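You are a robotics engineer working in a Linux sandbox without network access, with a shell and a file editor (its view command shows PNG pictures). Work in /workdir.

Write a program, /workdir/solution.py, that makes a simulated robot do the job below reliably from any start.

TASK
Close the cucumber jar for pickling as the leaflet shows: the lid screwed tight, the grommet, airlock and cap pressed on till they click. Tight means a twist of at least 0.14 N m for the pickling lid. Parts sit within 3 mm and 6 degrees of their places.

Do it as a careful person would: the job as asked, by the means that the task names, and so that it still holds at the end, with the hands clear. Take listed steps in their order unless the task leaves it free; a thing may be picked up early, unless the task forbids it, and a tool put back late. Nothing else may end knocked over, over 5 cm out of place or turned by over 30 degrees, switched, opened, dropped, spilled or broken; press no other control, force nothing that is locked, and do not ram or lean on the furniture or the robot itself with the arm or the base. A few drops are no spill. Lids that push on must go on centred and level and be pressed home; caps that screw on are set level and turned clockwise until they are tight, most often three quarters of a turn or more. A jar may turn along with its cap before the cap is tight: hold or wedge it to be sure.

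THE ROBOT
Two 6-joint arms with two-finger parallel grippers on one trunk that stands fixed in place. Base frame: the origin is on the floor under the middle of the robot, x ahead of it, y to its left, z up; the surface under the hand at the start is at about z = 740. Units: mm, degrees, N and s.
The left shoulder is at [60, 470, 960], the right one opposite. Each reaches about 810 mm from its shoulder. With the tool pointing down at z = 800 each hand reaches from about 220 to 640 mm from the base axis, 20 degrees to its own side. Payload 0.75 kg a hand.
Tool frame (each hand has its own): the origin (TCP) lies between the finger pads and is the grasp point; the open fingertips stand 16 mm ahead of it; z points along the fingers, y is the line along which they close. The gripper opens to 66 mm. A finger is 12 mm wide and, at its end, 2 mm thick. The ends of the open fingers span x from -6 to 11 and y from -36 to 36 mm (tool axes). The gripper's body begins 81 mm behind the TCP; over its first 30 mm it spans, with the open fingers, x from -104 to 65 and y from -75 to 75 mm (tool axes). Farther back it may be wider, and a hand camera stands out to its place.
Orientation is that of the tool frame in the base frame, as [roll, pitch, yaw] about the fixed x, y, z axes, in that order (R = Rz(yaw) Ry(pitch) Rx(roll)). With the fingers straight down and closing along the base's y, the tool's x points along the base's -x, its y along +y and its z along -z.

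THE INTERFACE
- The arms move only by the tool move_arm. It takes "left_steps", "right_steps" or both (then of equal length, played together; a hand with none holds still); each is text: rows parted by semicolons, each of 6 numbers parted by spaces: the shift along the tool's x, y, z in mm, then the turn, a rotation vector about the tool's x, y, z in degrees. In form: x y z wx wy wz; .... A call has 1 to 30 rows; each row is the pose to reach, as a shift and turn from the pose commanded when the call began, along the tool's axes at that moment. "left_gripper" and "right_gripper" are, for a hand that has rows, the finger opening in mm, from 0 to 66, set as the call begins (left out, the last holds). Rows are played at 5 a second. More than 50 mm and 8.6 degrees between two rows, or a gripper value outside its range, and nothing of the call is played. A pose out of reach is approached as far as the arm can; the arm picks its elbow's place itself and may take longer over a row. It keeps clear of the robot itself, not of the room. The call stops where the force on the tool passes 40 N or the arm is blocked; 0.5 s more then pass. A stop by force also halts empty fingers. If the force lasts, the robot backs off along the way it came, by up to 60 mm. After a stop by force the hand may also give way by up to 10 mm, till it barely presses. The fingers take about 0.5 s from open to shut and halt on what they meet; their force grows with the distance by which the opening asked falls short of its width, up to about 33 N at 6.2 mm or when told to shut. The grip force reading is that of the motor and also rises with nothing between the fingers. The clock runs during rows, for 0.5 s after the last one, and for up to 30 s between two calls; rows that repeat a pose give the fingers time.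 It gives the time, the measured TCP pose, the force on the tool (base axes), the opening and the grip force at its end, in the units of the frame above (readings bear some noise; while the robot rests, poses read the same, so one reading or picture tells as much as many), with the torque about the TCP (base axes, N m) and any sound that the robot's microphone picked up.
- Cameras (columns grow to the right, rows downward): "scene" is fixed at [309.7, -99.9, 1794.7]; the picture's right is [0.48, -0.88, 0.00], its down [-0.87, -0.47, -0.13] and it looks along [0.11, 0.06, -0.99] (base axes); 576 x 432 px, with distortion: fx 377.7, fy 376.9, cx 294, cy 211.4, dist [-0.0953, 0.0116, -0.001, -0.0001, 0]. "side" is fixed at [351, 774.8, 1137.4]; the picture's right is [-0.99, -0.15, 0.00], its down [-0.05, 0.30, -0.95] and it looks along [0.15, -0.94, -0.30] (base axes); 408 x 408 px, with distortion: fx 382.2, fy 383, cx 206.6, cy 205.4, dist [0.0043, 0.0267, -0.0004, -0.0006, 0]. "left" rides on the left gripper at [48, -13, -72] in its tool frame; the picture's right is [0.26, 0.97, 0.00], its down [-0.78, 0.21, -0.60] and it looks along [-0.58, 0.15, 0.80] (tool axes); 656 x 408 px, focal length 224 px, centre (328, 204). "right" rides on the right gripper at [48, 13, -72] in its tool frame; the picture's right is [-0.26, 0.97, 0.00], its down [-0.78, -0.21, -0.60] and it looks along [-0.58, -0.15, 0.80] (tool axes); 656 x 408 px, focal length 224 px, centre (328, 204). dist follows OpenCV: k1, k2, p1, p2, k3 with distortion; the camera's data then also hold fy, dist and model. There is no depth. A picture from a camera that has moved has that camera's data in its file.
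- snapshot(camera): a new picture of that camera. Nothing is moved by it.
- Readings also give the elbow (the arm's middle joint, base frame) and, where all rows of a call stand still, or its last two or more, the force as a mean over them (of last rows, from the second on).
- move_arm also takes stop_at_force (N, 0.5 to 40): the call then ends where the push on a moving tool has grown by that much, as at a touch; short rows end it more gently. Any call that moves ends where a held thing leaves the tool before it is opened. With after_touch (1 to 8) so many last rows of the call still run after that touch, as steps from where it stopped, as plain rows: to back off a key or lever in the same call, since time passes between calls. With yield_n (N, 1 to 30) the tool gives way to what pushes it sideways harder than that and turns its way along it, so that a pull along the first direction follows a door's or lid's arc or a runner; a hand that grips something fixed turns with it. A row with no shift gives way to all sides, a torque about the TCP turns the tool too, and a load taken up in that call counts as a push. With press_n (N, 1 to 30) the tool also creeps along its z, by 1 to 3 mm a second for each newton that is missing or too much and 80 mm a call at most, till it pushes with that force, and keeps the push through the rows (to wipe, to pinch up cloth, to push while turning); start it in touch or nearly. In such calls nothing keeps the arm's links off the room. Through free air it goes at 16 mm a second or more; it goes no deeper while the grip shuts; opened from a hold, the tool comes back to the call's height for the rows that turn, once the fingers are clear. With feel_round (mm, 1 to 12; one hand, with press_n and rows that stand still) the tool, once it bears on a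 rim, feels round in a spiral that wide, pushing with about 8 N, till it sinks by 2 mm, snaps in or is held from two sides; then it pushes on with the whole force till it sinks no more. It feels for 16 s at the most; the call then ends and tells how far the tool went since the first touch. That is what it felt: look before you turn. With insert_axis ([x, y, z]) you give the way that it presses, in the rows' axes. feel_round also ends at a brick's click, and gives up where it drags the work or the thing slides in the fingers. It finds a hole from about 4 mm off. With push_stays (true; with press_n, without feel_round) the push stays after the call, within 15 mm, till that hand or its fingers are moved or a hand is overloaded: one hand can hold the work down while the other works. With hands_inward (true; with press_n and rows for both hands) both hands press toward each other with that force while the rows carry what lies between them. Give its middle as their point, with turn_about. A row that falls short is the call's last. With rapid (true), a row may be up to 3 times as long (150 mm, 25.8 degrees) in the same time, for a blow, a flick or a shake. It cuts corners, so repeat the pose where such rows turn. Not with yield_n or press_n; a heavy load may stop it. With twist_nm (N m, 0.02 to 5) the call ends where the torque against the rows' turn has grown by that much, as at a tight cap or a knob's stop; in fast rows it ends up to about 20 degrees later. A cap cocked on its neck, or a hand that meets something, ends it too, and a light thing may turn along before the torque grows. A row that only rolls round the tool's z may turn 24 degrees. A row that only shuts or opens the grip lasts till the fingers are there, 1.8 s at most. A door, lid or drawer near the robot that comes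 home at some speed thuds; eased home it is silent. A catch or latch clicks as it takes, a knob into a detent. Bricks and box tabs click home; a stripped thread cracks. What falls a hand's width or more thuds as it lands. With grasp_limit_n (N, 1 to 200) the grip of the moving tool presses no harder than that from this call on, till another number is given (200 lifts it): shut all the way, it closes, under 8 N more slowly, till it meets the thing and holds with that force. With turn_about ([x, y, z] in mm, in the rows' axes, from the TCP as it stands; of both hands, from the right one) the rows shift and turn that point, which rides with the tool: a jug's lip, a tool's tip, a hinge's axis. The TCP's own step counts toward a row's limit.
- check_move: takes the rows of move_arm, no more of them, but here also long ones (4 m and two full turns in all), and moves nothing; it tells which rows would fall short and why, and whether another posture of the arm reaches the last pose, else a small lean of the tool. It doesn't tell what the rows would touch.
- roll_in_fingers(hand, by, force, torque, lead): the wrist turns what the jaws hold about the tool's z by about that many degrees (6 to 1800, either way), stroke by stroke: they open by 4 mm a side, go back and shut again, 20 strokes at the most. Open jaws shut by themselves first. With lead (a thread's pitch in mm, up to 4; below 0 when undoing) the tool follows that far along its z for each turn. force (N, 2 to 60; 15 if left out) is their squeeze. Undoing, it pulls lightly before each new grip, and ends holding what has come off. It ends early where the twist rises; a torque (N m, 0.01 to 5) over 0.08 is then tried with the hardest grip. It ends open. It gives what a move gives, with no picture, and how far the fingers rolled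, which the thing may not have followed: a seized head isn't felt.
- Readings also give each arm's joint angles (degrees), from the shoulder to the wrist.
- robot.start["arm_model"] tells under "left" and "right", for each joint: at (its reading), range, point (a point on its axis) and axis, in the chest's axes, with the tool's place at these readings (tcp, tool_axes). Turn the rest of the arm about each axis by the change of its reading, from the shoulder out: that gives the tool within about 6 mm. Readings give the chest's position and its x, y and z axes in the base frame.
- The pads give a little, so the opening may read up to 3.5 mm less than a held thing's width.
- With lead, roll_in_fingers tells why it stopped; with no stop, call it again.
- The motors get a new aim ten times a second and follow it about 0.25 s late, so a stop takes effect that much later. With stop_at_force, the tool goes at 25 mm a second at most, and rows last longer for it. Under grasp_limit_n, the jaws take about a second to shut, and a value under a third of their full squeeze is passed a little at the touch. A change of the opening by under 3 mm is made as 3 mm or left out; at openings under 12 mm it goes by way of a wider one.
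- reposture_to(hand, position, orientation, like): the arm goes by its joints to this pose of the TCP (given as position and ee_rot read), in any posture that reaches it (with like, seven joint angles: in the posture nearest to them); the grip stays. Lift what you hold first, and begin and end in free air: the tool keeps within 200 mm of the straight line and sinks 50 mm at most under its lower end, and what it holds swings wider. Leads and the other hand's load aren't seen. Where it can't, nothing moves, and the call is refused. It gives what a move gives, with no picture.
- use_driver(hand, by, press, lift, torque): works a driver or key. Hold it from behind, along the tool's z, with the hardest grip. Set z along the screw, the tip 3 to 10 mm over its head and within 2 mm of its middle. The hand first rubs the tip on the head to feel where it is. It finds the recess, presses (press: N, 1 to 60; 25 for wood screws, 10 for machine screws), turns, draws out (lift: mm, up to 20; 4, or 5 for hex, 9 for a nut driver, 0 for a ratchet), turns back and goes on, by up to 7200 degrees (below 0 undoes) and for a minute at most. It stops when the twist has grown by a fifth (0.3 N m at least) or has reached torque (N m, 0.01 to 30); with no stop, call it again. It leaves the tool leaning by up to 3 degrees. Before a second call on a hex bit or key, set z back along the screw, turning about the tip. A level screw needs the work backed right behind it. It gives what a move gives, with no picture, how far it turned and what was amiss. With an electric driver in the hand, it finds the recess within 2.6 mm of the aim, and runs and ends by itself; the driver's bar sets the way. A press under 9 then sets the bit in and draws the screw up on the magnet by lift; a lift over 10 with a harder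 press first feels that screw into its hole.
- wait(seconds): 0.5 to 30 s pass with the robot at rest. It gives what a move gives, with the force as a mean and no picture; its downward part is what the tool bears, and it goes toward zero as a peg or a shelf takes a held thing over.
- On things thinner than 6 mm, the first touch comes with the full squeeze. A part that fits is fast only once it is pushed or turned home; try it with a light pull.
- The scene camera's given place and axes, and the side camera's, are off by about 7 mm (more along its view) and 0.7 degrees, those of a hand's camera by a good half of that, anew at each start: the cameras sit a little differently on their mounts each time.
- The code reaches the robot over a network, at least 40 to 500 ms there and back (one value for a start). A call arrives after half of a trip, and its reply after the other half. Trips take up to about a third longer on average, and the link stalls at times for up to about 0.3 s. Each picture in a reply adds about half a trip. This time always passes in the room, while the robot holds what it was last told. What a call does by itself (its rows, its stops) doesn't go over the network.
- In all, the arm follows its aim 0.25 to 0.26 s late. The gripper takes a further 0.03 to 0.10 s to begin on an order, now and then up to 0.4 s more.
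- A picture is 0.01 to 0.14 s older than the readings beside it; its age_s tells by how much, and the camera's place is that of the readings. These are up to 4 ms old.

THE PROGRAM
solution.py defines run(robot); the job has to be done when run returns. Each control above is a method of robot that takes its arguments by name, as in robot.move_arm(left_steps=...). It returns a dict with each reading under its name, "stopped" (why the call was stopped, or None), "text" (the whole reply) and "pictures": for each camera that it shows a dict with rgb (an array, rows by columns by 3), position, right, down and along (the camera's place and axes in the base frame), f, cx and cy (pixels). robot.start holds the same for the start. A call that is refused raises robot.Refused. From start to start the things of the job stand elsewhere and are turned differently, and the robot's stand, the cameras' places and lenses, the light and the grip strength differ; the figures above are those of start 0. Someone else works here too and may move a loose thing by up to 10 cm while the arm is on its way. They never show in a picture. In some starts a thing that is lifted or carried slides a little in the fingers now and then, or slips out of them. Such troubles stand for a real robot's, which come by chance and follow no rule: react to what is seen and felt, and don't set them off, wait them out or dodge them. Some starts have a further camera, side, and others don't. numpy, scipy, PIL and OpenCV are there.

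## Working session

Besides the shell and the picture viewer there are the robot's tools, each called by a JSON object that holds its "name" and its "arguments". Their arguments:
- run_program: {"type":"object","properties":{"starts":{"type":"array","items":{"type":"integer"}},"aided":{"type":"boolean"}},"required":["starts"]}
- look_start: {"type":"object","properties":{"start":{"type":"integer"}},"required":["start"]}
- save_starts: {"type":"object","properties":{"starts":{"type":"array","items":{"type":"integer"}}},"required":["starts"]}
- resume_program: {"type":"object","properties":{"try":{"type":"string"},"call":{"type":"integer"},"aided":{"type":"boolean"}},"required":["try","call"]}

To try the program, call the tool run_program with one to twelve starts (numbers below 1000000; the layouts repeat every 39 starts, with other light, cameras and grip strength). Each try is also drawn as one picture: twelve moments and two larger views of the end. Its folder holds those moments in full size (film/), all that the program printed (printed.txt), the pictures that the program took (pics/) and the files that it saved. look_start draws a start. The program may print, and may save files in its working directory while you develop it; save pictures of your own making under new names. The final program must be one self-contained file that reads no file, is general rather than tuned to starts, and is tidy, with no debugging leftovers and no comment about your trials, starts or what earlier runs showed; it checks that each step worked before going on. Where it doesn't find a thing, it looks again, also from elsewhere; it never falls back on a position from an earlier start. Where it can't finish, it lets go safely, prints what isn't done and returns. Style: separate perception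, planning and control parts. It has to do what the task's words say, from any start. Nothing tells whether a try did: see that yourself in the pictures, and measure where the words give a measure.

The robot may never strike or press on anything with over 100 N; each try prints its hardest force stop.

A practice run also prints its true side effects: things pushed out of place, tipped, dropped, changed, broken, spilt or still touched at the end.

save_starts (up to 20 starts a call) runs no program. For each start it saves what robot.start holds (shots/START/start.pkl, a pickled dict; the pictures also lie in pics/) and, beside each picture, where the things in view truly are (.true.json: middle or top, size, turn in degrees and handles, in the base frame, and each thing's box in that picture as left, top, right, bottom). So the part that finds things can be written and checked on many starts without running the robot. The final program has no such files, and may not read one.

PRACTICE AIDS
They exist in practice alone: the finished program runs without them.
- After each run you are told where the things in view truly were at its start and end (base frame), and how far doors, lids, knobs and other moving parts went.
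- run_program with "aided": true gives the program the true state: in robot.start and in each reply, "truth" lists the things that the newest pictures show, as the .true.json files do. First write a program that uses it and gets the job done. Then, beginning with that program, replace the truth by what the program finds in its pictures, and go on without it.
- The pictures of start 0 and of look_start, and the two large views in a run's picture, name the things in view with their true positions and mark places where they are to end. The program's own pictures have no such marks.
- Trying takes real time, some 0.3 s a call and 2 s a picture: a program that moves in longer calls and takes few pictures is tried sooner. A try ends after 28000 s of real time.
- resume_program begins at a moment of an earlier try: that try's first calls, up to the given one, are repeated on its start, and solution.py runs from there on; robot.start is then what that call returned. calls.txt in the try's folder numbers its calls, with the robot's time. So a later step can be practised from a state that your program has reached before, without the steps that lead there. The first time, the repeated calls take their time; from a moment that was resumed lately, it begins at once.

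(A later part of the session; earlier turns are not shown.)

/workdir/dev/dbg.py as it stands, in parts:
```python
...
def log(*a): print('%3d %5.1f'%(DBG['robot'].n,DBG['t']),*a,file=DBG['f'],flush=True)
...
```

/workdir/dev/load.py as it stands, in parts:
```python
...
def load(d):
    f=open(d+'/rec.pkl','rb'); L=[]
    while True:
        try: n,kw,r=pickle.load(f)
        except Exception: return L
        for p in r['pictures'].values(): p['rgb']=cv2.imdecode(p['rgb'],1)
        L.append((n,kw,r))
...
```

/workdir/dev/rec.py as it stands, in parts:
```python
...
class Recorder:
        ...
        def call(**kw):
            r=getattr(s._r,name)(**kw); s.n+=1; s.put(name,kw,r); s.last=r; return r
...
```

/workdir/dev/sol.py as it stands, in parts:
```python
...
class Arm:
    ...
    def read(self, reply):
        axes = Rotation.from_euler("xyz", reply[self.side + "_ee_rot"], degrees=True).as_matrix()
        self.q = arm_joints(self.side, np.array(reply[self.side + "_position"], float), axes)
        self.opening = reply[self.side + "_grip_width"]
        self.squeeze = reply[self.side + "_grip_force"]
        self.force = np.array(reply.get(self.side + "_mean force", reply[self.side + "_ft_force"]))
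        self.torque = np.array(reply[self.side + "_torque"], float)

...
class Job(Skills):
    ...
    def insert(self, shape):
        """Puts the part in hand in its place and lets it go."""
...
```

{"name": "run_program", "arguments": {"starts": [52,53,54,55,56,57,58,59], "aided": true}}

```text
start 52: the program ran to its end; ended at 628 s after 388 calls; force stops 0; side effects: none; picture: runs/037_start52/film.png
truly, at the start (base frame, mm): cucumber jar middle [534.0, -187.0, 822.0], turned 128.0 degrees; pickle press middle [324.0, 0.0, 759.0], turned 10.0 degrees; pickling weight middle [399.0, 137.0, 757.0], turned 155.0 degrees; airlock float middle [297.0, -234.0, 761.0], turned -123.0 degrees; pickling lid middle [493.0, -18.0, 758.0], turned -85.0 degrees; grommet middle [306.0, -357.0, 748.0], turned -144.0 degrees; airlock middle [384.0, -106.0, 757.0], turned 101.0 degrees; airlock cap middle [467.0, -392.0, 746.0], turned -134.0 degrees; airlock block middle [450.0, -300.0, 754.0], turned -90.0 degrees
truly, at the end (base frame, mm): cucumber jar middle [534.0, -187.0, 823.0], turned 127.0 degrees; pickle press middle [534.0, -187.0, 881.0], turned -21.0 degrees; pickling weight middle [533.0, -187.0, 883.0], turned 107.0 degrees; airlock float middle [534.0, -187.0, 971.0], turned 170.0 degrees; pickling lid middle [534.0, -187.0, 909.0], turned 167.0 degrees; grommet middle [534.0, -187.0, 928.0], turned -142.0 degrees; airlock middle [534.0, -187.0, 962.0], turned -73.0 degrees; airlock cap middle [534.0, -187.0, 1007.0], turned -98.0 degrees
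press: in place
weight: in place
lid: tight, with a twist of 0.63 N m read at the wrist
lid: in place
grommet: in place
airlock: in place
float: in place
cap: the cap is not between the fingers
cap: the cap is not where it was
cap: in place

start 53: the program ran to its end; ended at 496 s after 350 calls; force stops 0; side effects: none; picture: runs/037_start53/film.png
truly, at the start (base frame, mm): cucumber jar middle [338.0, 18.0, 822.0], turned -159.0 degrees; pickle press middle [256.0, 306.0, 759.0], turned 105.0 degrees; pickling weight middle [538.0, 88.0, 757.0], turned 120.0 degrees; airlock float middle [464.0, -89.0, 761.0], turned 36.0 degrees; pickling lid middle [386.0, 167.0, 758.0], turned -178.0 degrees; grommet middle [522.0, -199.0, 748.0], turned 174.0 degrees; airlock middle [372.0, -121.0, 757.0], turned -173.0 degrees; airlock cap middle [247.0, -285.0, 746.0], turned 47.0 degrees; airlock block middle [450.0, -200.0, 754.0], turned -90.0 degrees; pickling leaflet middle [704.0, -53.0, 873.0], turned -90.0 degrees
truly, at the end (base frame, mm): cucumber jar middle [337.0, 18.0, 823.0], turned -159.0 degrees; pickle press middle [338.0, 17.0, 881.0], turned 84.0 degrees; pickling weight middle [337.0, 18.0, 883.0], turned 100.0 degrees; airlock float middle [337.0, 17.0, 971.0], turned 56.0 degrees; pickling lid middle [337.0, 18.0, 909.0], turned 65.0 degrees; grommet middle [337.0, 18.0, 928.0], turned -147.0 degrees; airlock middle [337.0, 18.0, 962.0], turned 172.0 degrees; airlock cap middle [337.0, 18.0, 1007.0], turned -78.0 degrees
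press: in place
weight: in place
lid: tight, with a twist of 0.35 N m read at the wrist
lid: in place
grommet: in place
airlock: in place
float: in place
cap: in place

start 54: the program ran to its end; ended at 502 s after 327 calls; force stops 0; side effects: none; picture: runs/037_start54/film.png
truly, at the start (base frame, mm): cucumber jar middle [346.0, -51.0, 822.0], turned 145.0 degrees; pickle press middle [511.0, 352.0, 759.0], turned -81.0 degrees; pickling weight middle [370.0, 367.0, 757.0], turned -134.0 degrees; airlock float middle [473.0, -61.0, 761.0], turned -148.0 degrees; pickling lid middle [563.0, 122.0, 758.0], turned -151.0 degrees; grommet middle [369.0, 76.0, 748.0], turned -37.0 degrees; airlock middle [563.0, -360.0, 757.0], turned -12.0 degrees; airlock cap middle [357.0, -377.0, 746.0], turned -23.0 degrees; airlock block middle [500.0, -150.0, 754.0], turned -90.0 degrees
truly, at the end (base frame, mm): cucumber jar middle [345.0, -51.0, 822.0], turned 140.0 degrees; pickle press middle [346.0, -51.0, 881.0], turned -127.0 degrees; pickling weight middle [346.0, -51.0, 883.0], turned -90.0 degrees; airlock float middle [346.0, -51.0, 971.0], turned -132.0 degrees; pickling lid middle [345.0, -51.0, 909.0], turned 84.0 degrees; grommet middle [345.0, -51.0, 928.0], turned -39.0 degrees; airlock middle [345.0, -51.0, 962.0], turned -15.0 degrees; airlock cap middle [345.0, -51.0, 1007.0], turned 13.0 degrees
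press: in place
weight: the weight is not between the fingers
weight: in place
lid: tight, with a twist of 0.75 N m read at the wrist
lid: in place
grommet: in place
airlock: in place
float: in place
cap: in place

start 55: the program ran to its end; ended at 528 s after 325 calls; force stops 0; side effects: none; picture: runs/037_start55/film.png
truly, at the start (base frame, mm): cucumber jar middle [238.0, -20.0, 822.0], turned 137.0 degrees; pickle press middle [307.0, -182.0, 759.0], turned 17.0 degrees; pickling weight middle [377.0, 169.0, 757.0], turned 86.0 degrees; airlock float middle [513.0, -253.0, 761.0], turned -60.0 degrees; pickling lid middle [494.0, -98.0, 758.0], turned -114.0 degrees; grommet middle [203.0, -198.0, 748.0], turned 81.0 degrees; airlock middle [340.0, -434.0, 757.0], turned -130.0 degrees; airlock cap middle [366.0, -334.0, 746.0], turned 67.0 degrees; airlock block middle [400.0, -250.0, 754.0], turned -90.0 degrees; pickling leaflet middle [696.0, -96.0, 873.0], turned -89.0 degrees
truly, at the end (base frame, mm): cucumber jar middle [239.0, -21.0, 822.0], turned 134.0 degrees; pickle press middle [239.0, -20.0, 881.0], turned 34.0 degrees; pickling weight middle [239.0, -20.0, 883.0], turned 54.0 degrees; airlock float middle [238.0, -21.0, 971.0], turned -12.0 degrees; pickling lid middle [239.0, -21.0, 909.0], turned 171.0 degrees; grommet middle [239.0, -21.0, 928.0], turned -32.0 degrees; airlock middle [239.0, -21.0, 962.0], turned -95.0 degrees; airlock cap middle [239.0, -21.0, 1007.0], turned 98.0 degrees; pinwheel middle [330.0, 806.0, 755.0], turned -100.0 degrees; pinwheel middle [250.0, 806.0, 755.0], turned 11.0 degrees
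press: in place
weight: in place
lid: tight, with a twist of 0.67 N m read at the wrist
lid: in place
grommet: in place
airlock: in place
float: in place
cap: in place

start 56: the program ran to its end; ended at 426 s after 316 calls; force stops 0; side effects: none; picture: runs/037_start56/film.png
truly, at the start (base frame, mm): cucumber jar middle [360.0, -140.0, 822.0], turned 70.0 degrees; pickle press middle [322.0, -275.0, 759.0], turned -79.0 degrees; pickling weight middle [385.0, 85.0, 757.0], turned 113.0 degrees; airlock float middle [544.0, -178.0, 761.0], turned 108.0 degrees; pickling lid middle [505.0, -75.0, 758.0], turned 42.0 degrees; grommet middle [574.0, -412.0, 748.0], turned 140.0 degrees; airlock middle [476.0, -267.0, 757.0], turned -118.0 degrees; airlock cap middle [291.0, -386.0, 746.0], turned -120.0 degrees; airlock block middle [450.0, -350.0, 754.0], turned -90.0 degrees
truly, at the end (base frame, mm): cucumber jar middle [358.0, -141.0, 823.0], turned 65.0 degrees; pickle press middle [359.0, -140.0, 881.0], turned -70.0 degrees; pickling weight middle [359.0, -141.0, 883.0], turned 98.0 degrees; airlock float middle [359.0, -140.0, 971.0], turned 123.0 degrees; pickling lid middle [358.0, -141.0, 909.0], turned -62.0 degrees; grommet middle [358.0, -141.0, 928.0], turned 179.0 degrees; airlock middle [358.0, -141.0, 962.0], turned 3.0 degrees; airlock cap middle [358.0, -141.0, 1007.0], turned -89.0 degrees; pinwheel middle [300.0, 706.0, 755.0], turned 11.0 degrees; pinwheel middle [380.0, 706.0, 755.0], turned -100.0 degrees; pinwheel middle [460.0, 706.0, 755.0], turned 8.0 degrees; airlock block middle [450.0, -350.0, 754.0], turned -90.0 degrees; baking sheet middle [380.0, 745.0, 744.0], turned -90.0 degrees; pinwheel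 middle [300.0, 784.0, 755.0], turned -45.0 degrees; pinwheel middle [380.0, 784.0, 755.0], turned 94.0 degrees
press: in place
weight: in place
lid: tight, with a twist of 0.52 N m read at the wrist
lid: in place
grommet: in place
airlock: in place
float: in place
cap: in place

start 57: the program ran to its end; ended at 482 s after 348 calls; force stops 0; side effects: none; picture: runs/037_start57/film.png
truly, at the start (base frame, mm): cucumber jar middle [335.0, -132.0, 822.0], turned 168.0 degrees; pickle press middle [335.0, 268.0, 759.0], turned 107.0 degrees; pickling weight middle [292.0, 129.0, 757.0], turned 132.0 degrees; airlock float middle [298.0, -251.0, 761.0], turned -55.0 degrees; pickling lid middle [406.0, 111.0, 758.0], turned -84.0 degrees; grommet middle [300.0, 36.0, 748.0], turned -20.0 degrees; airlock middle [425.0, -392.0, 757.0], turned -123.0 degrees; airlock cap middle [417.0, -481.0, 746.0], turned -2.0 degrees; airlock block middle [400.0, -250.0, 754.0], turned -90.0 degrees; pickling leaflet middle [621.0, -46.0, 873.0], turned -91.0 degrees
truly, at the end (base frame, mm): cucumber jar middle [335.0, -132.0, 823.0], turned 167.0 degrees; pickle press middle [335.0, -133.0, 881.0], turned 83.0 degrees; pickling weight middle [334.0, -133.0, 883.0], turned 113.0 degrees; airlock float middle [336.0, -134.0, 971.0], turned -14.0 degrees; pickling lid middle [335.0, -132.0, 909.0], turned 176.0 degrees; grommet middle [335.0, -132.0, 928.0], turned -35.0 degrees; airlock middle [335.0, -132.0, 962.0], turned -114.0 degrees; airlock cap middle [335.0, -132.0, 1007.0], turned 46.0 degrees; pinwheel middle [330.0, 806.0, 755.0], turned -100.0 degrees; pinwheel middle [250.0, 806.0, 755.0], turned 11.0 degrees
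press: in place
weight: in place
lid: tight, with a twist of 0.36 N m read at the wrist
lid: in place
grommet: in place
airlock: in place
float: in place
cap: in place

start 58: the program ran to its end; ended at 468 s after 338 calls; force stops 0; side effects: none; picture: runs/037_start58/film.png
truly, at the start (base frame, mm): cucumber jar middle [487.0, -190.0, 822.0], turned -77.0 degrees; pickle press middle [293.0, 35.0, 759.0], turned -71.0 degrees; pickling weight middle [409.0, 194.0, 757.0], turned 151.0 degrees; airlock float middle [340.0, -487.0, 761.0], turned 114.0 degrees; pickling lid middle [429.0, 17.0, 758.0], turned -13.0 degrees; grommet middle [333.0, -195.0, 748.0], turned 48.0 degrees; airlock middle [285.0, -109.0, 757.0], turned -136.0 degrees; airlock cap middle [365.0, -403.0, 746.0], turned -126.0 degrees; airlock block middle [450.0, -350.0, 754.0], turned -90.0 degrees
truly, at the end (base frame, mm): cucumber jar middle [487.0, -192.0, 822.0], turned -79.0 degrees; pickle press middle [488.0, -191.0, 881.0], turned -109.0 degrees; pickling weight middle [488.0, -191.0, 883.0], turned 141.0 degrees; airlock float middle [487.0, -193.0, 972.0], turned 144.0 degrees; pickling lid middle [487.0, -192.0, 909.0], turned -133.0 degrees; grommet middle [487.0, -192.0, 928.0], turned 33.0 degrees; airlock middle [487.0, -192.0, 963.0], turned -146.0 degrees; airlock cap middle [487.0, -192.0, 1007.0], turned -107.0 degrees; airlock block middle [450.0, -350.0, 754.0], turned -90.0 degrees
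press: in place
weight: the arm did not get there: stopped in row 4 (left hand): the held thing left the tool; the commanded pose is now the measured one
weight: in place
lid: tight, with a twist of 0.33 N m read at the wrist
lid: in place
grommet: in place
airlock: in place
float: in place
cap: in place

start 59: the program ran to its end; ended at 574 s after 342 calls; force stops 0; side effects: none; picture: runs/037_start59/film.png
truly, at the start (base frame, mm): cucumber jar middle [449.0, -92.0, 822.0], turned 1.0 degrees; pickle press middle [329.0, 14.0, 759.0], turned -90.0 degrees; pickling weight middle [342.0, 157.0, 757.0], turned -172.0 degrees; airlock float middle [369.0, -307.0, 761.0], turned -23.0 degrees; pickling lid middle [471.0, 41.0, 758.0], turned -109.0 degrees; grommet middle [261.0, -311.0, 748.0], turned -17.0 degrees; airlock middle [334.0, -177.0, 757.0], turned -173.0 degrees; airlock cap middle [501.0, -282.0, 746.0], turned -6.0 degrees; airlock block middle [450.0, -200.0, 754.0], turned -90.0 degrees; pickling leaflet middle [685.0, -103.0, 873.0], turned -87.0 degrees
truly, at the end (base frame, mm): cucumber jar middle [447.0, -92.0, 823.0], turned -6.0 degrees; pickle press middle [447.0, -92.0, 881.0], turned -108.0 degrees; pickling weight middle [448.0, -92.0, 883.0], turned 142.0 degrees; airlock float middle [448.0, -92.0, 971.0], turned -44.0 degrees; pickling lid middle [447.0, -92.0, 909.0], turned 114.0 degrees; grommet middle [447.0, -92.0, 928.0], turned -27.0 degrees; airlock middle [447.0, -92.0, 962.0], turned -122.0 degrees; airlock cap middle [447.0, -92.0, 1007.0], turned 9.0 degrees
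press: in place
weight: in place
lid: tight, with a twist of 0.65 N m read at the wrist
lid: in place
grommet: the arm did not get there: stopped in row 4 (right hand): the held thing left the tool; the commanded pose is now the measured one
grommet: in place
airlock: in place
float: in place
cap: in place
```

```bash
cd /workdir && python3 dev/t_end.py $(ls runs | grep ^037) 2>&1 | cut -c1-220 | head -40; cat dev/t_end.py | head -40
```

```text
037_start52 jar [ 534. -187.] press (0,0) 881 t0 | weigh (-1,0) 883 t0 | float (0,0) 971 t0 | lid (0,0) 909 t0 | gromm (0,0) 928 t0 | airlo (0,0) 962 t0 | cap (0,0) 1007 t0 |
037_start53 jar [337.  18.] press (1,-1) 881 t0 | weigh (0,0) 883 t0 | float (0,-1) 971 t0 | lid (0,0) 909 t0 | gromm (0,0) 928 t0 | airlo (0,0) 962 t0 | cap (0,0) 1007 t0 |
037_start54 jar [345. -51.] press (1,0) 881 t0 | weigh (1,0) 883 t0 | float (1,0) 971 t0 | lid (0,0) 909 t0 | gromm (0,0) 928 t0 | airlo (0,0) 962 t0 | cap (0,0) 1007 t0 |
037_start55 jar [239. -21.] press (0,1) 881 t0 | weigh (0,1) 883 t0 | float (-1,0) 971 t0 | lid (0,0) 909 t0 | gromm (0,0) 928 t0 | airlo (0,0) 962 t0 | cap (0,0) 1007 t0 |
037_start56 jar [ 358. -141.] press (1,1) 881 t0 | weigh (1,0) 883 t0 | float (1,1) 971 t0 | lid (0,0) 909 t0 | gromm (0,0) 928 t0 | airlo (0,0) 962 t0 | cap (0,0) 1007 t0 |
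037_start57 jar [ 335. -132.] press (0,-1) 881 t0 | weigh (-1,-1) 883 t0 | float (1,-2) 971 t0 | lid (0,0) 909 t0 | gromm (0,0) 928 t0 | airlo (0,0) 962 t0 | cap (0,0) 1007 t0 |
037_start58 jar [ 487. -192.] press (1,1) 881 t0 | weigh (1,1) 883 t0 | float (0,-1) 972 t0 | lid (0,0) 909 t0 | gromm (0,0) 928 t0 | airlo (0,0) 963 t0 | cap (0,0) 1007 t0 |
037_start59 jar [447. -92.] press (0,0) 881 t0 | weigh (1,0) 883 t0 | float (1,0) 971 t0 | lid (0,0) 909 t0 | gromm (0,0) 928 t0 | airlo (0,0) 962 t0 | cap (0,0) 1007 t0 |
"""t_end.py run..: true end positions relative to the jar (aided runs)."""
import sys; sys.path.insert(0,'/workdir/dev')
from load import *
for run in sys.argv[1:]:
    L=load('/workdir/runs/'+run); T={}
    for x in L:
        for t in x[2].get('truth') or []: T[t['name']]=t
    j=np.array(T['cucumber jar']['centre'])
    print(run,'jar',j[:2],*['%s (%.0f,%.0f) %.0f t%s |'%(k.split()[-1][:5],*(np.array(t['centre'])-j)[:2],t['centre'][2],t.get('tilt')) for k,t in T.items() if k.split()[-1] in('press','weight','lid','grommet','airlock','float','cap')])
```

```bash
cd /workdir && cat dev/drop.py; ls runs/037_start52 | head -20
```

```text
# practice only: lets each part fall once on its way, as a slip would
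DROP=dict(done=set(),job=None,rnd=np.random.default_rng(),at={})
_wrap(Job,'place',None,lambda j,s:DROP.update(job=j))
_send=Body.send
def _dsend(b,commands,opening=None,**k):
    j=DROP['job']
    if j and j.hold and j.hold.side in commands and j.load.shape not in DROP['done'] and _sys._getframe(1).f_code.co_name=='travel':
        side,shape=j.hold.side,j.load.shape; rows=commands[side]; a=b.arms[side]
        left=DROP['at'].setdefault(shape,DROP['rnd'].uniform(30,330))
        P=arm_chain(side,np.vstack([a.command,rows]))[2]; s=np.cumsum(np.linalg.norm(np.diff(P,axis=0),axis=1))
        near=level_length(P[1:]-j.world.things[JAR].foot)<60
        hit=np.flatnonzero((s>left)|near)
        if len(hit):
            i=max(hit[0],1); DROP['done'].add(shape); log('DROP',shape.name,P[i].round())
            _send(b,{side:rows[:i]}); _send(b,{side:[rows[min(i,len(rows)-1)]]*2},min(a.opening+10,66)); _send(b,{side:[a.command]*4},0,grasp_limit_n=30)
            return 'the held thing left the tool (practice)'
        DROP['at'][shape]=left-s[-1]
    return _send(b,commands,opening,**k)
Body.send=_dsend
calls.txt
ck_airlock.pkl
ck_cap.pkl
ck_float.pkl
ck_grommet.pkl
ck_lid.pkl
ck_press.pkl
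ck_weight.pkl
film
film.png
log.txt
p019.png
p021.png
p024.png
p028.png
p030.png
p033.png
p050.png
p055.png
p058.png
```

{"name": "run_program", "arguments": {"starts": [60,61,62,63,64,65,66,67], "aided": true}}

```text
start 60: the program ran to its end; ended at 542 s after 345 calls; force stops 0; side effects: none; picture: runs/038_start60/film.png
truly, at the start (base frame, mm): cucumber jar middle [541.0, 197.0, 822.0], turned 72.0 degrees; pickle press middle [359.0, 26.0, 759.0], turned 177.0 degrees; pickling weight middle [486.0, 343.0, 757.0], turned -126.0 degrees; airlock float middle [640.0, 42.0, 761.0], turned 99.0 degrees; pickling lid middle [510.0, 40.0, 758.0], turned -34.0 degrees; grommet middle [397.0, -92.0, 748.0], turned -48.0 degrees; airlock middle [417.0, -261.0, 757.0], turned 145.0 degrees; airlock cap middle [313.0, -179.0, 746.0], turned 117.0 degrees; airlock block middle [500.0, -150.0, 754.0], turned -90.0 degrees
truly, at the end (base frame, mm): cucumber jar middle [542.0, 197.0, 823.0], turned 72.0 degrees; pickle press middle [541.0, 198.0, 881.0], turned -153.0 degrees; pickling weight middle [541.0, 199.0, 883.0], turned -136.0 degrees; airlock float middle [543.0, 195.0, 971.0], turned 93.0 degrees; pickling lid middle [542.0, 197.0, 909.0], turned -116.0 degrees; grommet middle [542.0, 197.0, 928.0], turned -4.0 degrees; airlock middle [542.0, 197.0, 962.0], turned 161.0 degrees; airlock cap middle [542.0, 197.0, 1007.0], turned 167.0 degrees
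press: in place
weight: in place
lid: tight, with a twist of 0.38 N m read at the wrist
lid: in place
grommet: in place
airlock: in place
float: in place
cap: in place

start 61: the program ran to its end; ended at 609 s after 383 calls; force stops 0; side effects: none; picture: runs/038_start61/film.png
truly, at the start (base frame, mm): cucumber jar middle [354.0, -207.0, 822.0], turned -27.0 degrees; pickle press middle [344.0, 181.0, 759.0], turned 47.0 degrees; pickling weight middle [355.0, 339.0, 757.0], turned 164.0 degrees; airlock float middle [592.0, -202.0, 761.0], turned 136.0 degrees; pickling lid middle [483.0, -15.0, 758.0], turned 180.0 degrees; grommet middle [503.0, -337.0, 748.0], turned 90.0 degrees; airlock middle [433.0, -110.0, 757.0], turned -76.0 degrees; airlock cap middle [580.0, 12.0, 746.0], turned 60.0 degrees; airlock block middle [500.0, -200.0, 754.0], turned -90.0 degrees
truly, at the end (base frame, mm): cucumber jar middle [355.0, -207.0, 823.0], turned -27.0 degrees; pickle press middle [355.0, -208.0, 881.0], turned 6.0 degrees; pickling weight middle [355.0, -209.0, 883.0], turned 105.0 degrees; airlock float middle [354.0, -207.0, 971.0], turned 160.0 degrees; pickling lid middle [355.0, -207.0, 909.0], turned 90.0 degrees; grommet middle [355.0, -207.0, 928.0], turned 153.0 degrees; airlock middle [355.0, -207.0, 962.0], turned 130.0 degrees; airlock cap middle [355.0, -207.0, 1007.0], turned 72.0 degrees
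press: in place
weight: in place
lid: tight, with a twist of 0.36 N m read at the wrist
lid: in place
grommet: the arm did not get there: stopped in row 6 (right hand): the held thing left the tool; the commanded pose is now the measured one
grommet: in place
airlock: in place
float: in place
cap: in place

start 62: the program ran to its end; ended at 432 s after 313 calls; force stops 0; side effects: none; picture: runs/038_start62/film.png
truly, at the start (base frame, mm): cucumber jar middle [300.0, -27.0, 822.0], turned -4.0 degrees; pickle press middle [222.0, 166.0, 759.0], turned -172.0 degrees; pickling weight middle [326.0, 304.0, 757.0], turned -130.0 degrees; airlock float middle [260.0, -209.0, 761.0], turned 5.0 degrees; pickling lid middle [392.0, 118.0, 758.0], turned -173.0 degrees; grommet middle [301.0, -242.0, 748.0], turned -3.0 degrees; airlock middle [433.0, -77.0, 757.0], turned -102.0 degrees; airlock cap middle [239.0, -286.0, 746.0], turned 87.0 degrees; airlock block middle [400.0, -200.0, 754.0], turned -90.0 degrees; pickling leaflet middle [658.0, -55.0, 873.0], turned -88.0 degrees
truly, at the end (base frame, mm): cucumber jar middle [301.0, -28.0, 823.0], turned -3.0 degrees; pickle press middle [300.0, -26.0, 881.0], turned -72.0 degrees; pickling weight middle [301.0, -26.0, 883.0], turned -158.0 degrees; airlock float middle [301.0, -27.0, 971.0], turned 10.0 degrees; pickling lid middle [301.0, -28.0, 909.0], turned 84.0 degrees; grommet middle [301.0, -28.0, 928.0], turned 45.0 degrees; airlock middle [301.0, -28.0, 962.0], turned -19.0 degrees; airlock cap middle [301.0, -28.0, 1007.0], turned 172.0 degrees
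press: in place
weight: in place
lid: tight, with a twist of 0.61 N m read at the wrist
lid: in place
grommet: in place
airlock: in place
float: in place
cap: in place

start 63: the program ran to its end; ended at 409 s after 292 calls; force stops 0; side effects: none; picture: runs/038_start63/film.png
truly, at the start (base frame, mm): cucumber jar middle [297.0, -121.0, 822.0], turned 33.0 degrees; pickle press middle [257.0, 149.0, 759.0], turned -63.0 degrees; pickling weight middle [304.0, 347.0, 757.0], turned 130.0 degrees; airlock float middle [492.0, -81.0, 761.0], turned 32.0 degrees; pickling lid middle [450.0, 66.0, 758.0], turned 18.0 degrees; grommet middle [274.0, 39.0, 748.0], turned -41.0 degrees; airlock middle [401.0, -417.0, 757.0], turned 47.0 degrees; airlock cap middle [484.0, -231.0, 746.0], turned 82.0 degrees; airlock block middle [400.0, -250.0, 754.0], turned -90.0 degrees; pickling leaflet middle [676.0, -102.0, 873.0], turned -92.0 degrees
truly, at the end (base frame, mm): cucumber jar middle [298.0, -121.0, 822.0], turned 33.0 degrees; pickle press middle [298.0, -120.0, 881.0], turned -104.0 degrees; pickling weight middle [298.0, -119.0, 883.0], turned 179.0 degrees; airlock float middle [298.0, -120.0, 971.0], turned 48.0 degrees; pickling lid middle [298.0, -121.0, 909.0], turned -72.0 degrees; grommet middle [298.0, -121.0, 928.0], turned -52.0 degrees; airlock middle [298.0, -121.0, 962.0], turned -122.0 degrees; airlock cap middle [298.0, -121.0, 1007.0], turned 106.0 degrees; pinwheel middle [330.0, 806.0, 755.0], turned -100.0 degrees; pinwheel middle [250.0, 806.0, 755.0], turned 11.0 degrees
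press: in place
weight: in place
lid: tight, with a twist of 0.27 N m read at the wrist
lid: in place
grommet: in place
airlock: in place
float: in place
cap: in place

start 64: the program ran to its end; ended at 709 s after 493 calls; force stops 0; side effects: none; picture: runs/038_start64/film.png
truly, at the start (base frame, mm): cucumber jar middle [512.0, 60.0, 822.0], turned 7.0 degrees; pickle press middle [384.0, 204.0, 759.0], turned -58.0 degrees; pickling weight middle [384.0, 22.0, 757.0], turned -177.0 degrees; airlock float middle [484.0, -139.0, 761.0], turned -131.0 degrees; pickling lid middle [551.0, 290.0, 758.0], turned -102.0 degrees; grommet middle [541.0, -46.0, 748.0], turned -152.0 degrees; airlock middle [597.0, -336.0, 757.0], turned -75.0 degrees; airlock cap middle [451.0, -312.0, 746.0], turned 31.0 degrees; airlock block middle [550.0, -200.0, 754.0], turned -90.0 degrees
truly, at the end (base frame, mm): cucumber jar middle [516.0, 60.0, 822.0], turned 0.0 degrees; pickle press middle [516.0, 60.0, 881.0], turned -60.0 degrees; pickling weight middle [517.0, 60.0, 883.0], turned -172.0 degrees; airlock float middle [515.0, 59.0, 971.0], turned -29.0 degrees; pickling lid middle [516.0, 60.0, 909.0], turned 112.0 degrees; grommet middle [516.0, 60.0, 928.0], turned -21.0 degrees; airlock middle [516.0, 60.0, 962.0], turned -119.0 degrees; airlock cap middle [516.0, 60.0, 1007.0], turned 177.0 degrees
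press: in place
weight: in place
lid: the lid is not where it was
lid: tight, with a twist of 0.57 N m read at the wrist
lid: in place
grommet: the arm did not get there: stopped in row 8 (right hand): the held thing left the tool; the commanded pose is now the measured one
grommet: the fingers do not get round the grommet
grommet: in place
airlock: in place
float: in place
cap: in place

start 65: the program ran to its end; ended at 490 s after 329 calls; force stops 0; side effects: none; picture: runs/038_start65/film.png
truly, at the start (base frame, mm): cucumber jar middle [338.0, 306.0, 822.0], turned -80.0 degrees; pickle press middle [373.0, 135.0, 759.0], turned -51.0 degrees; pickling weight middle [497.0, 345.0, 757.0], turned 53.0 degrees; airlock float middle [563.0, -246.0, 761.0], turned -145.0 degrees; pickling lid middle [518.0, 134.0, 758.0], turned -80.0 degrees; grommet middle [526.0, -103.0, 748.0], turned 114.0 degrees; airlock middle [471.0, -34.0, 757.0], turned 111.0 degrees; airlock cap middle [356.0, -90.0, 746.0], turned 2.0 degrees; airlock block middle [500.0, -200.0, 754.0], turned -90.0 degrees
truly, at the end (base frame, mm): cucumber jar middle [337.0, 307.0, 822.0], turned -81.0 degrees; pickle press middle [338.0, 307.0, 881.0], turned -37.0 degrees; pickling weight middle [338.0, 307.0, 883.0], turned 37.0 degrees; airlock float middle [336.0, 308.0, 971.0], turned -78.0 degrees; pickling lid middle [337.0, 307.0, 909.0], turned -164.0 degrees; grommet middle [337.0, 307.0, 928.0], turned 161.0 degrees; airlock middle [337.0, 307.0, 962.0], turned 35.0 degrees; airlock cap middle [337.0, 307.0, 1007.0], turned 33.0 degrees
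press: in place
weight: in place
lid: tight, with a twist of 0.40 N m read at the wrist
lid: in place
grommet: in place
airlock: in place
float: in place
cap: in place

start 66: the program ran to its end; ended at 534 s after 331 calls; force stops 0; side effects: none; picture: runs/038_start66/film.png
truly, at the start (base frame, mm): cucumber jar middle [356.0, -168.0, 822.0], turned 152.0 degrees; pickle press middle [351.0, -30.0, 759.0], turned 81.0 degrees; pickling weight middle [406.0, 198.0, 757.0], turned -92.0 degrees; airlock float middle [462.0, -73.0, 761.0], turned -33.0 degrees; pickling lid middle [557.0, 70.0, 758.0], turned 98.0 degrees; grommet middle [516.0, -49.0, 748.0], turned -177.0 degrees; airlock middle [527.0, -319.0, 757.0], turned -10.0 degrees; airlock cap middle [397.0, -400.0, 746.0], turned 50.0 degrees; airlock block middle [560.0, -195.0, 754.0], turned -99.0 degrees
truly, at the end (base frame, mm): cucumber jar middle [355.0, -168.0, 822.0], turned 152.0 degrees; pickle press middle [355.0, -168.0, 881.0], turned 71.0 degrees; pickling weight middle [355.0, -168.0, 883.0], turned -122.0 degrees; airlock float middle [355.0, -168.0, 971.0], turned 33.0 degrees; pickling lid middle [355.0, -168.0, 909.0], turned -63.0 degrees; grommet middle [355.0, -168.0, 928.0], turned -174.0 degrees; airlock middle [355.0, -168.0, 962.0], turned 175.0 degrees; airlock cap middle [355.0, -168.0, 1007.0], turned 81.0 degrees
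press: in place
weight: in place
lid: tight, with a twist of 0.49 N m read at the wrist
lid: in place
grommet: in place
airlock: in place
float: in place
cap: in place

start 67: the program ran to its end; ended at 459 s after 295 calls; force stops 0; side effects: none; picture: runs/038_start67/film.png
truly, at the start (base frame, mm): cucumber jar middle [319.0, 117.0, 822.0], turned -150.0 degrees; pickle press middle [524.0, 238.0, 759.0], turned -89.0 degrees; pickling weight middle [226.0, -82.0, 757.0], turned 151.0 degrees; airlock float middle [462.0, -257.0, 761.0], turned 9.0 degrees; pickling lid middle [360.0, 358.0, 758.0], turned -154.0 degrees; grommet middle [317.0, -206.0, 748.0], turned 33.0 degrees; airlock middle [455.0, 89.0, 757.0], turned -178.0 degrees; airlock cap middle [330.0, -90.0, 746.0], turned -21.0 degrees; airlock block middle [400.0, -200.0, 754.0], turned -90.0 degrees; pickling leaflet middle [652.0, -46.0, 873.0], turned -107.0 degrees
truly, at the end (base frame, mm): cucumber jar middle [320.0, 117.0, 822.0], turned -152.0 degrees; pickle press middle [320.0, 117.0, 881.0], turned -115.0 degrees; pickling weight middle [320.0, 118.0, 883.0], turned -111.0 degrees; airlock float middle [319.0, 115.0, 971.0], turned 131.0 degrees; pickling lid middle [320.0, 117.0, 909.0], turned 75.0 degrees; grommet middle [320.0, 117.0, 928.0], turned 125.0 degrees; airlock middle [320.0, 117.0, 962.0], turned -108.0 degrees; airlock cap middle [320.0, 117.0, 1007.0], turned -12.0 degrees
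press: in place
weight: in place
lid: tight, with a twist of 0.35 N m read at the wrist
lid: in place
grommet: in place
airlock: in place
float: in place
cap: in place
```

```bash
cd /workdir && cat dev/tr.py | head -30; for r in 037_start59 038_start61 038_start64; do echo == $r; grep -n "left the tool" runs/$r/log.txt | cut -c1-200 | head -4; done; grep -n -i "twist\|SWING\|swing" runs/038_start63/log.txt | cut -c1-200 | tail -12
```

```text
"""tr.py run from to [name..]: log lines between two call numbers, with the truth."""
import sys; sys.path.insert(0,'/workdir/dev')
from load import *
run,a,b=sys.argv[1],int(sys.argv[2]),int(sys.argv[3]); names=sys.argv[4:]
L=load('/workdir/runs/'+run); done=set(); last={}
for line in open(f'/workdir/runs/{run}/log.txt'):
    try: n=int(line.split()[0])
    except Exception: continue
    if a<=n<=b:
        w=line.split(); o=' '.join(w[:1]+w[2:])[:150].replace('[ ','[')
        if n not in done and n<len(L):
            done.add(n)
            for t in L[n][2].get('truth') or []:
                s='%s t%s'%(np.array(t['centre'],int),t.get('tilt'))
                if any(t['name'].endswith(x) for x in names) and last.get(t['name'])!=s: o+='  T %s %s'%(t['name'].split()[-1][:3],s); last[t['name']]=s
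        if w[2]=='off': print('   ',' '.join(w[2:]),end='\n')
        else: print(o)
== 037_start59
340:207 360.1   mv r 4 p [446.8 -85.  977.5] F [0.3 0.3 0.8] tz -0.07 g 15.0 0.1  {'stopped': 'stopped in row 4 (right hand): the held thing left the tool; the commanded pose is now the'}
341:207 360.1 TROUBLE the arm did not get there: stopped in row 4 (right hand): the held thing left the tool; the commanded pose is now the measured one
343:208 361.3   mv r 3 p [447.1 -84.8 977.5] F [2.3 2.7 1. ] tz -0.01 g 0.2 0.0  {'stopped': 'stopped in row 1 (right hand): the held thing left the tool; the commanded pose is now the'}
== 038_start61
319:195 311.2   mv r 9 p [ 423.8 -232.4  959.3] F [ 1.1 -0.5 -2.5] tz 0.06 g 6.2 0.0  {'stopped': 'stopped in row 6 (right hand): the held thing left the tool; the commanded pose is now the', 'heard':
320:195 311.2 TROUBLE the arm did not get there: stopped in row 6 (right hand): the held thing left the tool; the commanded pose is now the measured one
== 038_start64
429:269 362.3   mv r 11 p [ 478.4   10.9 1064.5] F [-4.7 -4.6 -1.7] tz 0.0 g 4.2 0.1  {'stopped': 'stopped in row 8 (right hand): the held thing left the tool; the commanded pose is now the', 'heard':
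430:269 362.3 TROUBLE the arm did not get there: stopped in row 8 (right hand): the held thing left the tool; the commanded pose is now the measured one
198:123 176.0   mv r 21 p [ 301.1 -126.5  932.8] F [ 0.  -0.1  9.3] tz 0.07 g 40.3 31.3 {'twist_nm': 0.14} 
208:131 193.4   mv r 21 p [ 302.1 -127.1  930.6] F [ 2.   3.8 10.6] tz 0.05 g 40.7 30.8 {'twist_nm': 0.14} 
218:139 210.5   mv r 21 p [ 301.5 -126.3  929.7] F [-1.1 -1.2  1.5] tz -0.26 g 40.9 30.8 {'twist_nm': 0.14} {'stopped': 'stopped in row 21 (right hand): the torque grew by the amount asked; the comman
```

```bash
cd /workdir && python3 dev/tr.py 038_start63 136 146 lid jar | cut -c1-170; echo; python3 dev/tr.py 037_start59 198 222 grommet | cut -c1-170 | head -60
```

```text
136 mv r 3 p [298.9 -124.9 936.1] F [0.5 -0.1 1.4] tz -0.01 g 54.5 0.1  T jar [ 297 -121  822] t0  T lid [ 297 -121  912] t0
137 mv r 2 p [298.2 -125.3 931.9] F [0.4 0.6 2. ] tz -0.02 g 54.5 0.1
    off [ 0.2 -0.1 0.3]
138 mv r 4 p [298.1 -125.1 931.8] F [1.1 0.5 4.6] tz 0.05 g 40.9 30.9
139 mv r 21 p [301.5 -126.3 929.7] F [-1.1 -1.2 1.5] tz -0.26 g 40.9 30.8 {'twist_nm': 0.14} {'stopped': 'stopped in row 21 (right hand): the torque   T lid [ 297 -121  9
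139 swung 143.0 -0.26
140 mv r 5 p [301.5 -126.7 929.5] F [0.1 -0.4 16.9] tz 0.3 g 40.9 30.5
140 swung 152.0 0.3
141 mv r 5 p [301.4 -127.2 927.9] F [0.5 0.3 16.8] tz 0.27 g 40.5 29.4
141 swung 161.0 0.27
142 mv r 3 p [301.3 -127. 927.8] F [-0.8 0.6 1.7] tz -0.27 g 40.5 29.2
143 mv r 2 p [301.9 -126.4 927.7] F [1.2 2. 1.2] tz -0.08 g 55.5 0.1
144 mv r 3 p [300.3 -128. 951.6] F [0.1 0.2 -2.1] tz -0.06 g 55.5 0.1
144 INSPECT
145 mv r 3 p [301.7 -106.9 983.7] F [-2.3 -4.4 -1.6] tz 0.05 g 50.4 0.1
146 fit p146 lid 0.95/0.94/1.00 d [0.2 1.2 0.1] 0.4 deg foot [298.8 -121.1 890.8]
146 CHECKPOINT grommet call 146
146 PICK grommet right tilt 0 head 65 cost 0.6 [274.7 37.7 748.2]

198 fit p198 grommet 0.94/1.00/0.97 d [-0.3 -0.5 0. ] 0.0 deg foot [259.1 -311.5 740. ]  T gro [ 261 -311  748] t0
198 fit p198 grommet 0.94/1.00/0.97 d [0.3 0.2 -0.1] 0.0 deg foot [259.4 -311.3 740. ]
199 mv r 3 p [260.5 -311.9 776.3] F [0.9 0.9 1.6] tz -0.01 g 38.2 0.0
200 fit p200 grommet 0.96/1.00/1.00 d [0.2 -0. -0.6] 0.0 deg foot [259.6 -311.4 739.4]
201 mv r 3 p [261.7 -306.8 767. ] F [0.8 1.1 1.4] tz 0.02 g 38.2 0.1
    off [-0.6 0.3 -0.2]
202 mv r 9 p [260.9 -308.3 766.3] F [-0. -0.5 2.3] tz 0.01 g 23.2 2.1  T gro [ 261 -312  748] t0
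202 HELD [-1.7 -0. -0.9] [-0.01 0. -1. ]
203 mv r 4 p [263. -307.9 822.3] F [0.8 0.1 -2.8] tz -0.03 g 23.2 2.5  T gro [ 262 -311  805] t1
204 INSERT
205 mv r 11 p [445. -84.4 1000.4] F [-3.9 -4.1 -0.8] tz 0.01 g 23.2 2.4  T gro [448 -86 982] t13
206 fit p206 lid 0.82/0.97/1.00 d [0. 0.4 0.1] 0.0 deg foot [445.9 -92. 890.8]
207 mv r 4 p [446.8 -85. 977.5] F [0.3 0.3 0.8] tz -0.07 g 15.0 0.1 {'stopped': 'stopped in row 4 (right hand): the held thing left the tool; the comm  T gro [447 -92 929
207 TROUBLE the arm did not get there: stopped in row 4 (right hand): the held thing left the tool; the commanded pose is now the measured one
207 BACK_OFF
208 mv r 3 p [447.1 -84.8 977.5] F [2.3 2.7 1. ] tz -0.01 g 0.2 0.0 {'stopped': 'stopped in row 1 (right hand): the held thing left the tool; the comm
209 mv r 3 p [447. -84.6 1035.5] F [-2.3 -1.8 -0.7] tz -0.02 g 0.2 0.2
209 TROUBLE the grommet has slipped out of the fingers
209 FIND_JAR
210 mv r 4 p [455.5 -76.3 1018.8] F [5.5 5.6 1.4] tz -0.03 g 66.0 0.2
211 fit p211 lid 0.81/0.81/0.81 d [0.1 -0.2 0.6] 0.0 deg foot [446.1 -92.2 891.4]
211 FIND_ON_JAR
212 mv r 3 p [473.8 -58.9 1018.5] F [-1.5 -2.5 0. ] tz 0.0 g 66.0 0.0
214 mv r 3 p [450.1 -81.8 1012.3] F [4.7 5.7 1.4] tz 0.0 g 66.0 0.0
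215 fit p213 lid 0.81/0.73/0.79 d [-0. 0.3 0.2] 0.0 deg foot [446.1 -91.9 891.5]
215 AGREED (array([446.4, -92.1, 919.7]), '0.4 deg')
215 INSPECT
216 mv r 2 p [449.6 -81.8 1011.2] F [1.9 1.2 -0.5] tz -0.05 g 54.0 0.1
217 fit p217 lid 0.92/0.81/1.00 d [-0.1 -0.4 -0.2] 0.0 deg foot [446. -92.3 891.3]
217 fit p217 grommet 0.97/1.00/1.00 d [0.4 0.2 0.2] 0.4 deg foot [446.4 -92.1 919.9]
217 PRESS_HOME
218 mv r 7 p [446.1 -83.8 986.2] F [-5. -3.1 -0.9] tz -0.06 g 23.0 0.0
219 mv r 3 p [445.8 -83.2 968.8] F [2.2 2.4 1.2] tz -0.06 g 14.0 0.1
220 mv r 3 p [446.3 -85.4 956.9] F [3.2 2.8 1.2] tz 0.02 g 14.0 0.1
    off [-0.2 -1.7 2. ]
221 mv r 2 p [445.5 -84.9 957.1] F [-2.8 -3.5 -1.7] tz 0.06 g 14.0 0.0
    off [-1.1 -1.1 2.2]
222 mv r 2 p [445.7 -83.9 957.7] F [-2.4 -2.6 -0.5] tz 0.03 g 14.0 0.0
    off [-0.9 -0. 2.7]
```

```bash
cd /workdir && cat > dev/t_twist.py <<'EOF'
"""t_twist.py run..: lid and jar turn at each twisting call."""
import sys; sys.path.insert(0,'/workdir/dev')
from load import *
for run in sys.argv[1:]:
    L=load('/workdir/runs/'+run); log=open(f'/workdir/runs/{run}/log.txt').read().splitlines()
    sw=[l.split() for l in log if ' swung ' in l]
    T={}; rel=None; tot=0; out=[]; ns={int(w[0]):w for w in sw}; last=max(ns)
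    for n,x in enumerate(L[:last+6]):
        new={t['name']:t for t in x[2].get('truth') or []}; T.update(new)
        if n>=min(ns)-1 and 'pickling lid' in T:
            k=[k for k in T['pickling lid'] if 'turn' in k][0]
            r=T['cucumber jar'][k]-T['pickling lid'][k]
            if rel is not None: tot+=(r-rel+90)%360-90
            rel=r
            if n in ns or n==last+5: out.append('%s%.0f/j%.0f:%s'%('' if 'pickling lid' in new else '?',tot,T['cucumber jar'][k],ns[n][-1] if n in ns else 'end'))
    print(run[4:],' '.join(out[-7:]))
EOF
python3 dev/t_twist.py $(ls runs | grep '^03[678]') 2>&1 | cut -c1-200
```

```text
Traceback (most recent call last):
  File "/workdir/dev/t_twist.py", line 11, in <module>
    k=[k for k in T['pickling lid'] if 'turn' in k][0]
      ~~~~~~~~~~~~~~~~~~~~~~~~~~~~~~~~~~~~~~~~~~~~~^^^
IndexError: list index out of range
```

```bash
cd /workdir && python3 - <<'EOF'
import sys; sys.path.insert(0,'/workdir/dev')
from load import *
L=load('/workdir/runs/038_start63')
for n in (139,140,141,142,146):
    print(n,[t for t in L[n][2].get('truth') or [] if t['name'] in('pickling lid','cucumber jar')])
EOF
```

```text
139 [{'name': 'cucumber jar', 'centre': [297.0, -121.0, 822.0], 'size': [94.0, 94.0, 165.0], 'yaw': 33.0, 'tilt': 0, 'foot_top_z': [740.0, 905.0]}, {'name': 'pickling lid', 'centre': [297.0, -121.0, 909.0], 'size': [93.0, 93.0, 36.0], 'yaw': -60.0, 'tilt': 0, 'foot_top_z': [891.0, 927.0]}]
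140 [{'name': 'cucumber jar', 'centre': [297.0, -121.0, 822.0], 'size': [94.0, 94.0, 165.0], 'yaw': 33.0, 'tilt': 0, 'foot_top_z': [740.0, 905.0]}, {'name': 'pickling lid', 'centre': [297.0, -121.0, 909.0], 'size': [93.0, 93.0, 36.0], 'yaw': -69.0, 'tilt': 0, 'foot_top_z': [891.0, 927.0]}]
141 [{'name': 'cucumber jar', 'centre': [297.0, -121.0, 822.0], 'size': [94.0, 94.0, 165.0], 'yaw': 33.0, 'tilt': 0, 'foot_top_z': [740.0, 905.0]}, {'name': 'pickling lid', 'centre': [297.0, -121.0, 909.0], 'size': [93.0, 93.0, 36.0], 'yaw': -72.0, 'tilt': 0, 'foot_top_z': [891.0, 927.0]}]
142 [{'name': 'cucumber jar', 'centre': [297.0, -121.0, 822.0], 'size': [94.0, 94.0, 165.0], 'yaw': 33.0, 'tilt': 0, 'foot_top_z': [740.0, 905.0]}, {'name': 'pickling lid', 'centre': [297.0, -121.0, 909.0], 'size': [93.0, 93.0, 36.0], 'yaw': -72.0, 'tilt': 0, 'foot_top_z': [891.0, 927.0]}]
146 [{'name': 'cucumber jar', 'centre': [297.0, -121.0, 822.0], 'size': [94.0, 94.0, 165.0], 'yaw': 33.0, 'tilt': 0, 'foot_top_z': [740.0, 905.0]}, {'name': 'pickling lid', 'centre': [297.0, -121.0, 909.0], 'size': [93.0, 93.0, 36.0], 'yaw': -72.0, 'tilt': 0, 'foot_top_z': [891.0, 927.0]}]
```

```bash
cd /workdir && sed -i "s/k=\[k for k in T\['pickling lid'\] if 'turn' in k\]\[0\]/k='yaw'/" dev/t_twist.py && python3 dev/t_twist.py $(ls runs | grep '^03[678]') 2>&1 | cut -c1-200
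```

```text
start1016 107/j93:0.07 214/j93:0.07 321/j93:0.08 429/j93:0.09 456/j88:-0.13 464/j88:0.51 464/j88:end
start1071 144/j168:0.08 288/j168:0.1 433/j167:0.06 450/j167:-0.24 456/j167:0.25 464/j167:0.4 464/j167:end
start44 148/j-116:0.14 295/j-116:0.09 440/j-116:-0.3 449/j-116:0.23 449/j-116:0.23 449/j-122:0.53 449/j-122:end
start47 148/j0:0.1 297/j0:0.1 443/j-2:-0.23 449/j-4:0.67 449/j-4:end
start48 147/j-139:0.05 294/j-139:0.08 442/j-139:0.1 457/j-139:-0.31 464/j-139:0.51 464/j-139:end
start49 168/j169:0.05 250/j169:0.04 334/j169:0.06 418/j169:0.07 445/j171:-0.07 449/j168:0.57 450/j169:end
start50 148/j19:0.08 296/j18:0.12 444/j18:0.13 449/j19:-0.19 459/j19:0.28 465/j18:0.65 465/j18:end
start51 445/j1:0.18 455/j1:0.26 458/j0:0.08 461/j-4:-0.34 462/j-4:0.22 465/j-9:0.66 464/j-9:end
start52 148/j128:0.1 296/j128:0.11 441/j127:0.0 450/j127:0.63 450/j127:end
start53 148/j-159:0.06 161/j-159:-0.06 172/j-159:0.11 319/j-159:0.06 452/j-159:-0.21 462/j-159:0.35 462/j-159:end
start54 148/j145:0.08 297/j145:0.08 437/j145:-0.22 447/j145:0.26 450/j140:0.75 450/j140:end
start55 148/j137:0.08 295/j137:0.12 443/j137:0.13 452/j137:-0.23 461/j137:0.32 465/j134:0.67 465/j134:end
start56 147/j70:0.08 294/j70:0.09 440/j68:0.13 456/j65:-0.27 464/j65:0.52 464/j65:end
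start57 147/j167:0.07 293/j167:0.06 439/j167:-0.07 441/j167:0.24 451/j167:0.36 451/j167:end
start58 147/j-77:0.08 295/j-77:0.07 442/j-77:0.2 449/j-77:0.21 457/j-79:0.33 457/j-79:end
start59 148/j1:0.06 297/j1:0.07 439/j1:-0.17 449/j1:0.28 450/j-6:0.65 450/j-6:end
start60 146/j72:0.12 292/j72:0.06 438/j72:0.25 443/j72:0.3 450/j72:0.38 450/j72:end
start61 148/j-27:0.12 295/j-27:0.09 440/j-27:-0.29 449/j-27:0.36 449/j-27:end
start62 148/j-4:0.09 297/j-4:0.08 441/j-3:-0.2 450/j-3:0.61 449/j-3:end
start63 148/j33:0.07 295/j33:0.05 439/j33:-0.26 448/j33:0.3 451/j33:0.27 451/j33:end
start64 432/j6:0.18 435/j6:0.19 444/j6:0.29 446/j6:0.0 448/j7:-0.12 450/j0:0.57 450/j0:end
start65 146/j-81:0.08 294/j-81:0.02 437/j-81:-0.23 446/j-81:0.28 449/j-81:0.4 449/j-81:end
start66 293/j152:0.07 440/j152:0.11 451/j152:-0.21 461/j152:0.3 465/j152:0.24 465/j152:0.49 465/j152:end
start67 148/j-150:0.06 296/j-150:0.1 443/j-150:0.16 450/j-152:-0.19 458/j-152:0.35 458/j-152:end
```

```bash
cd /workdir && for r in $(ls runs | grep -E '^0(21|27|29|30|36|37|38)_'); do f=runs/$r/printed.txt; [ -f $f ] && grep -H -E "left the tool|slipped|no longer" $f | sed -e 's/runs\///' -e 's/\/printed.txt//' | cut -c1-90; done
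```

```text
021_start10:weight: the arm did not get there: stopped in row 6 (right hand): the held thi
021_start11:grommet: the hand has met something: stopped in row 2 (right hand): the held t
021_start15:grommet: the arm did not get there: stopped in row 4 (left hand): the held thi
021_start9:grommet: the hand has met something: stopped in row 2 (right hand): the held th
027_start15:airlock: the arm did not get there: stopped in row 4 (right hand): the held th
027_start21:lid: the arm did not get there: stopped in row 4 (right hand): the held thing 
027_start22:grommet: the arm did not get there: stopped in row 9 (right hand): the held th
030_start40:airlock: the airlock is no longer in the fingers as it was taken
030_start42:lid: the arm did not get there: stopped in row 4 (left hand): the held thing l
036_start47:grommet: the arm did not get there: stopped in row 8 (right hand): the held th
036_start49:weight: the arm did not get there: stopped in row 6 (right hand): the held thi
037_start58:weight: the arm did not get there: stopped in row 4 (left hand): the held thin
037_start59:grommet: the arm did not get there: stopped in row 4 (right hand): the held th
038_start61:grommet: the arm did not get there: stopped in row 6 (right hand): the held th
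038_start64:grommet: the arm did not get there: stopped in row 8 (right hand): the held th
```

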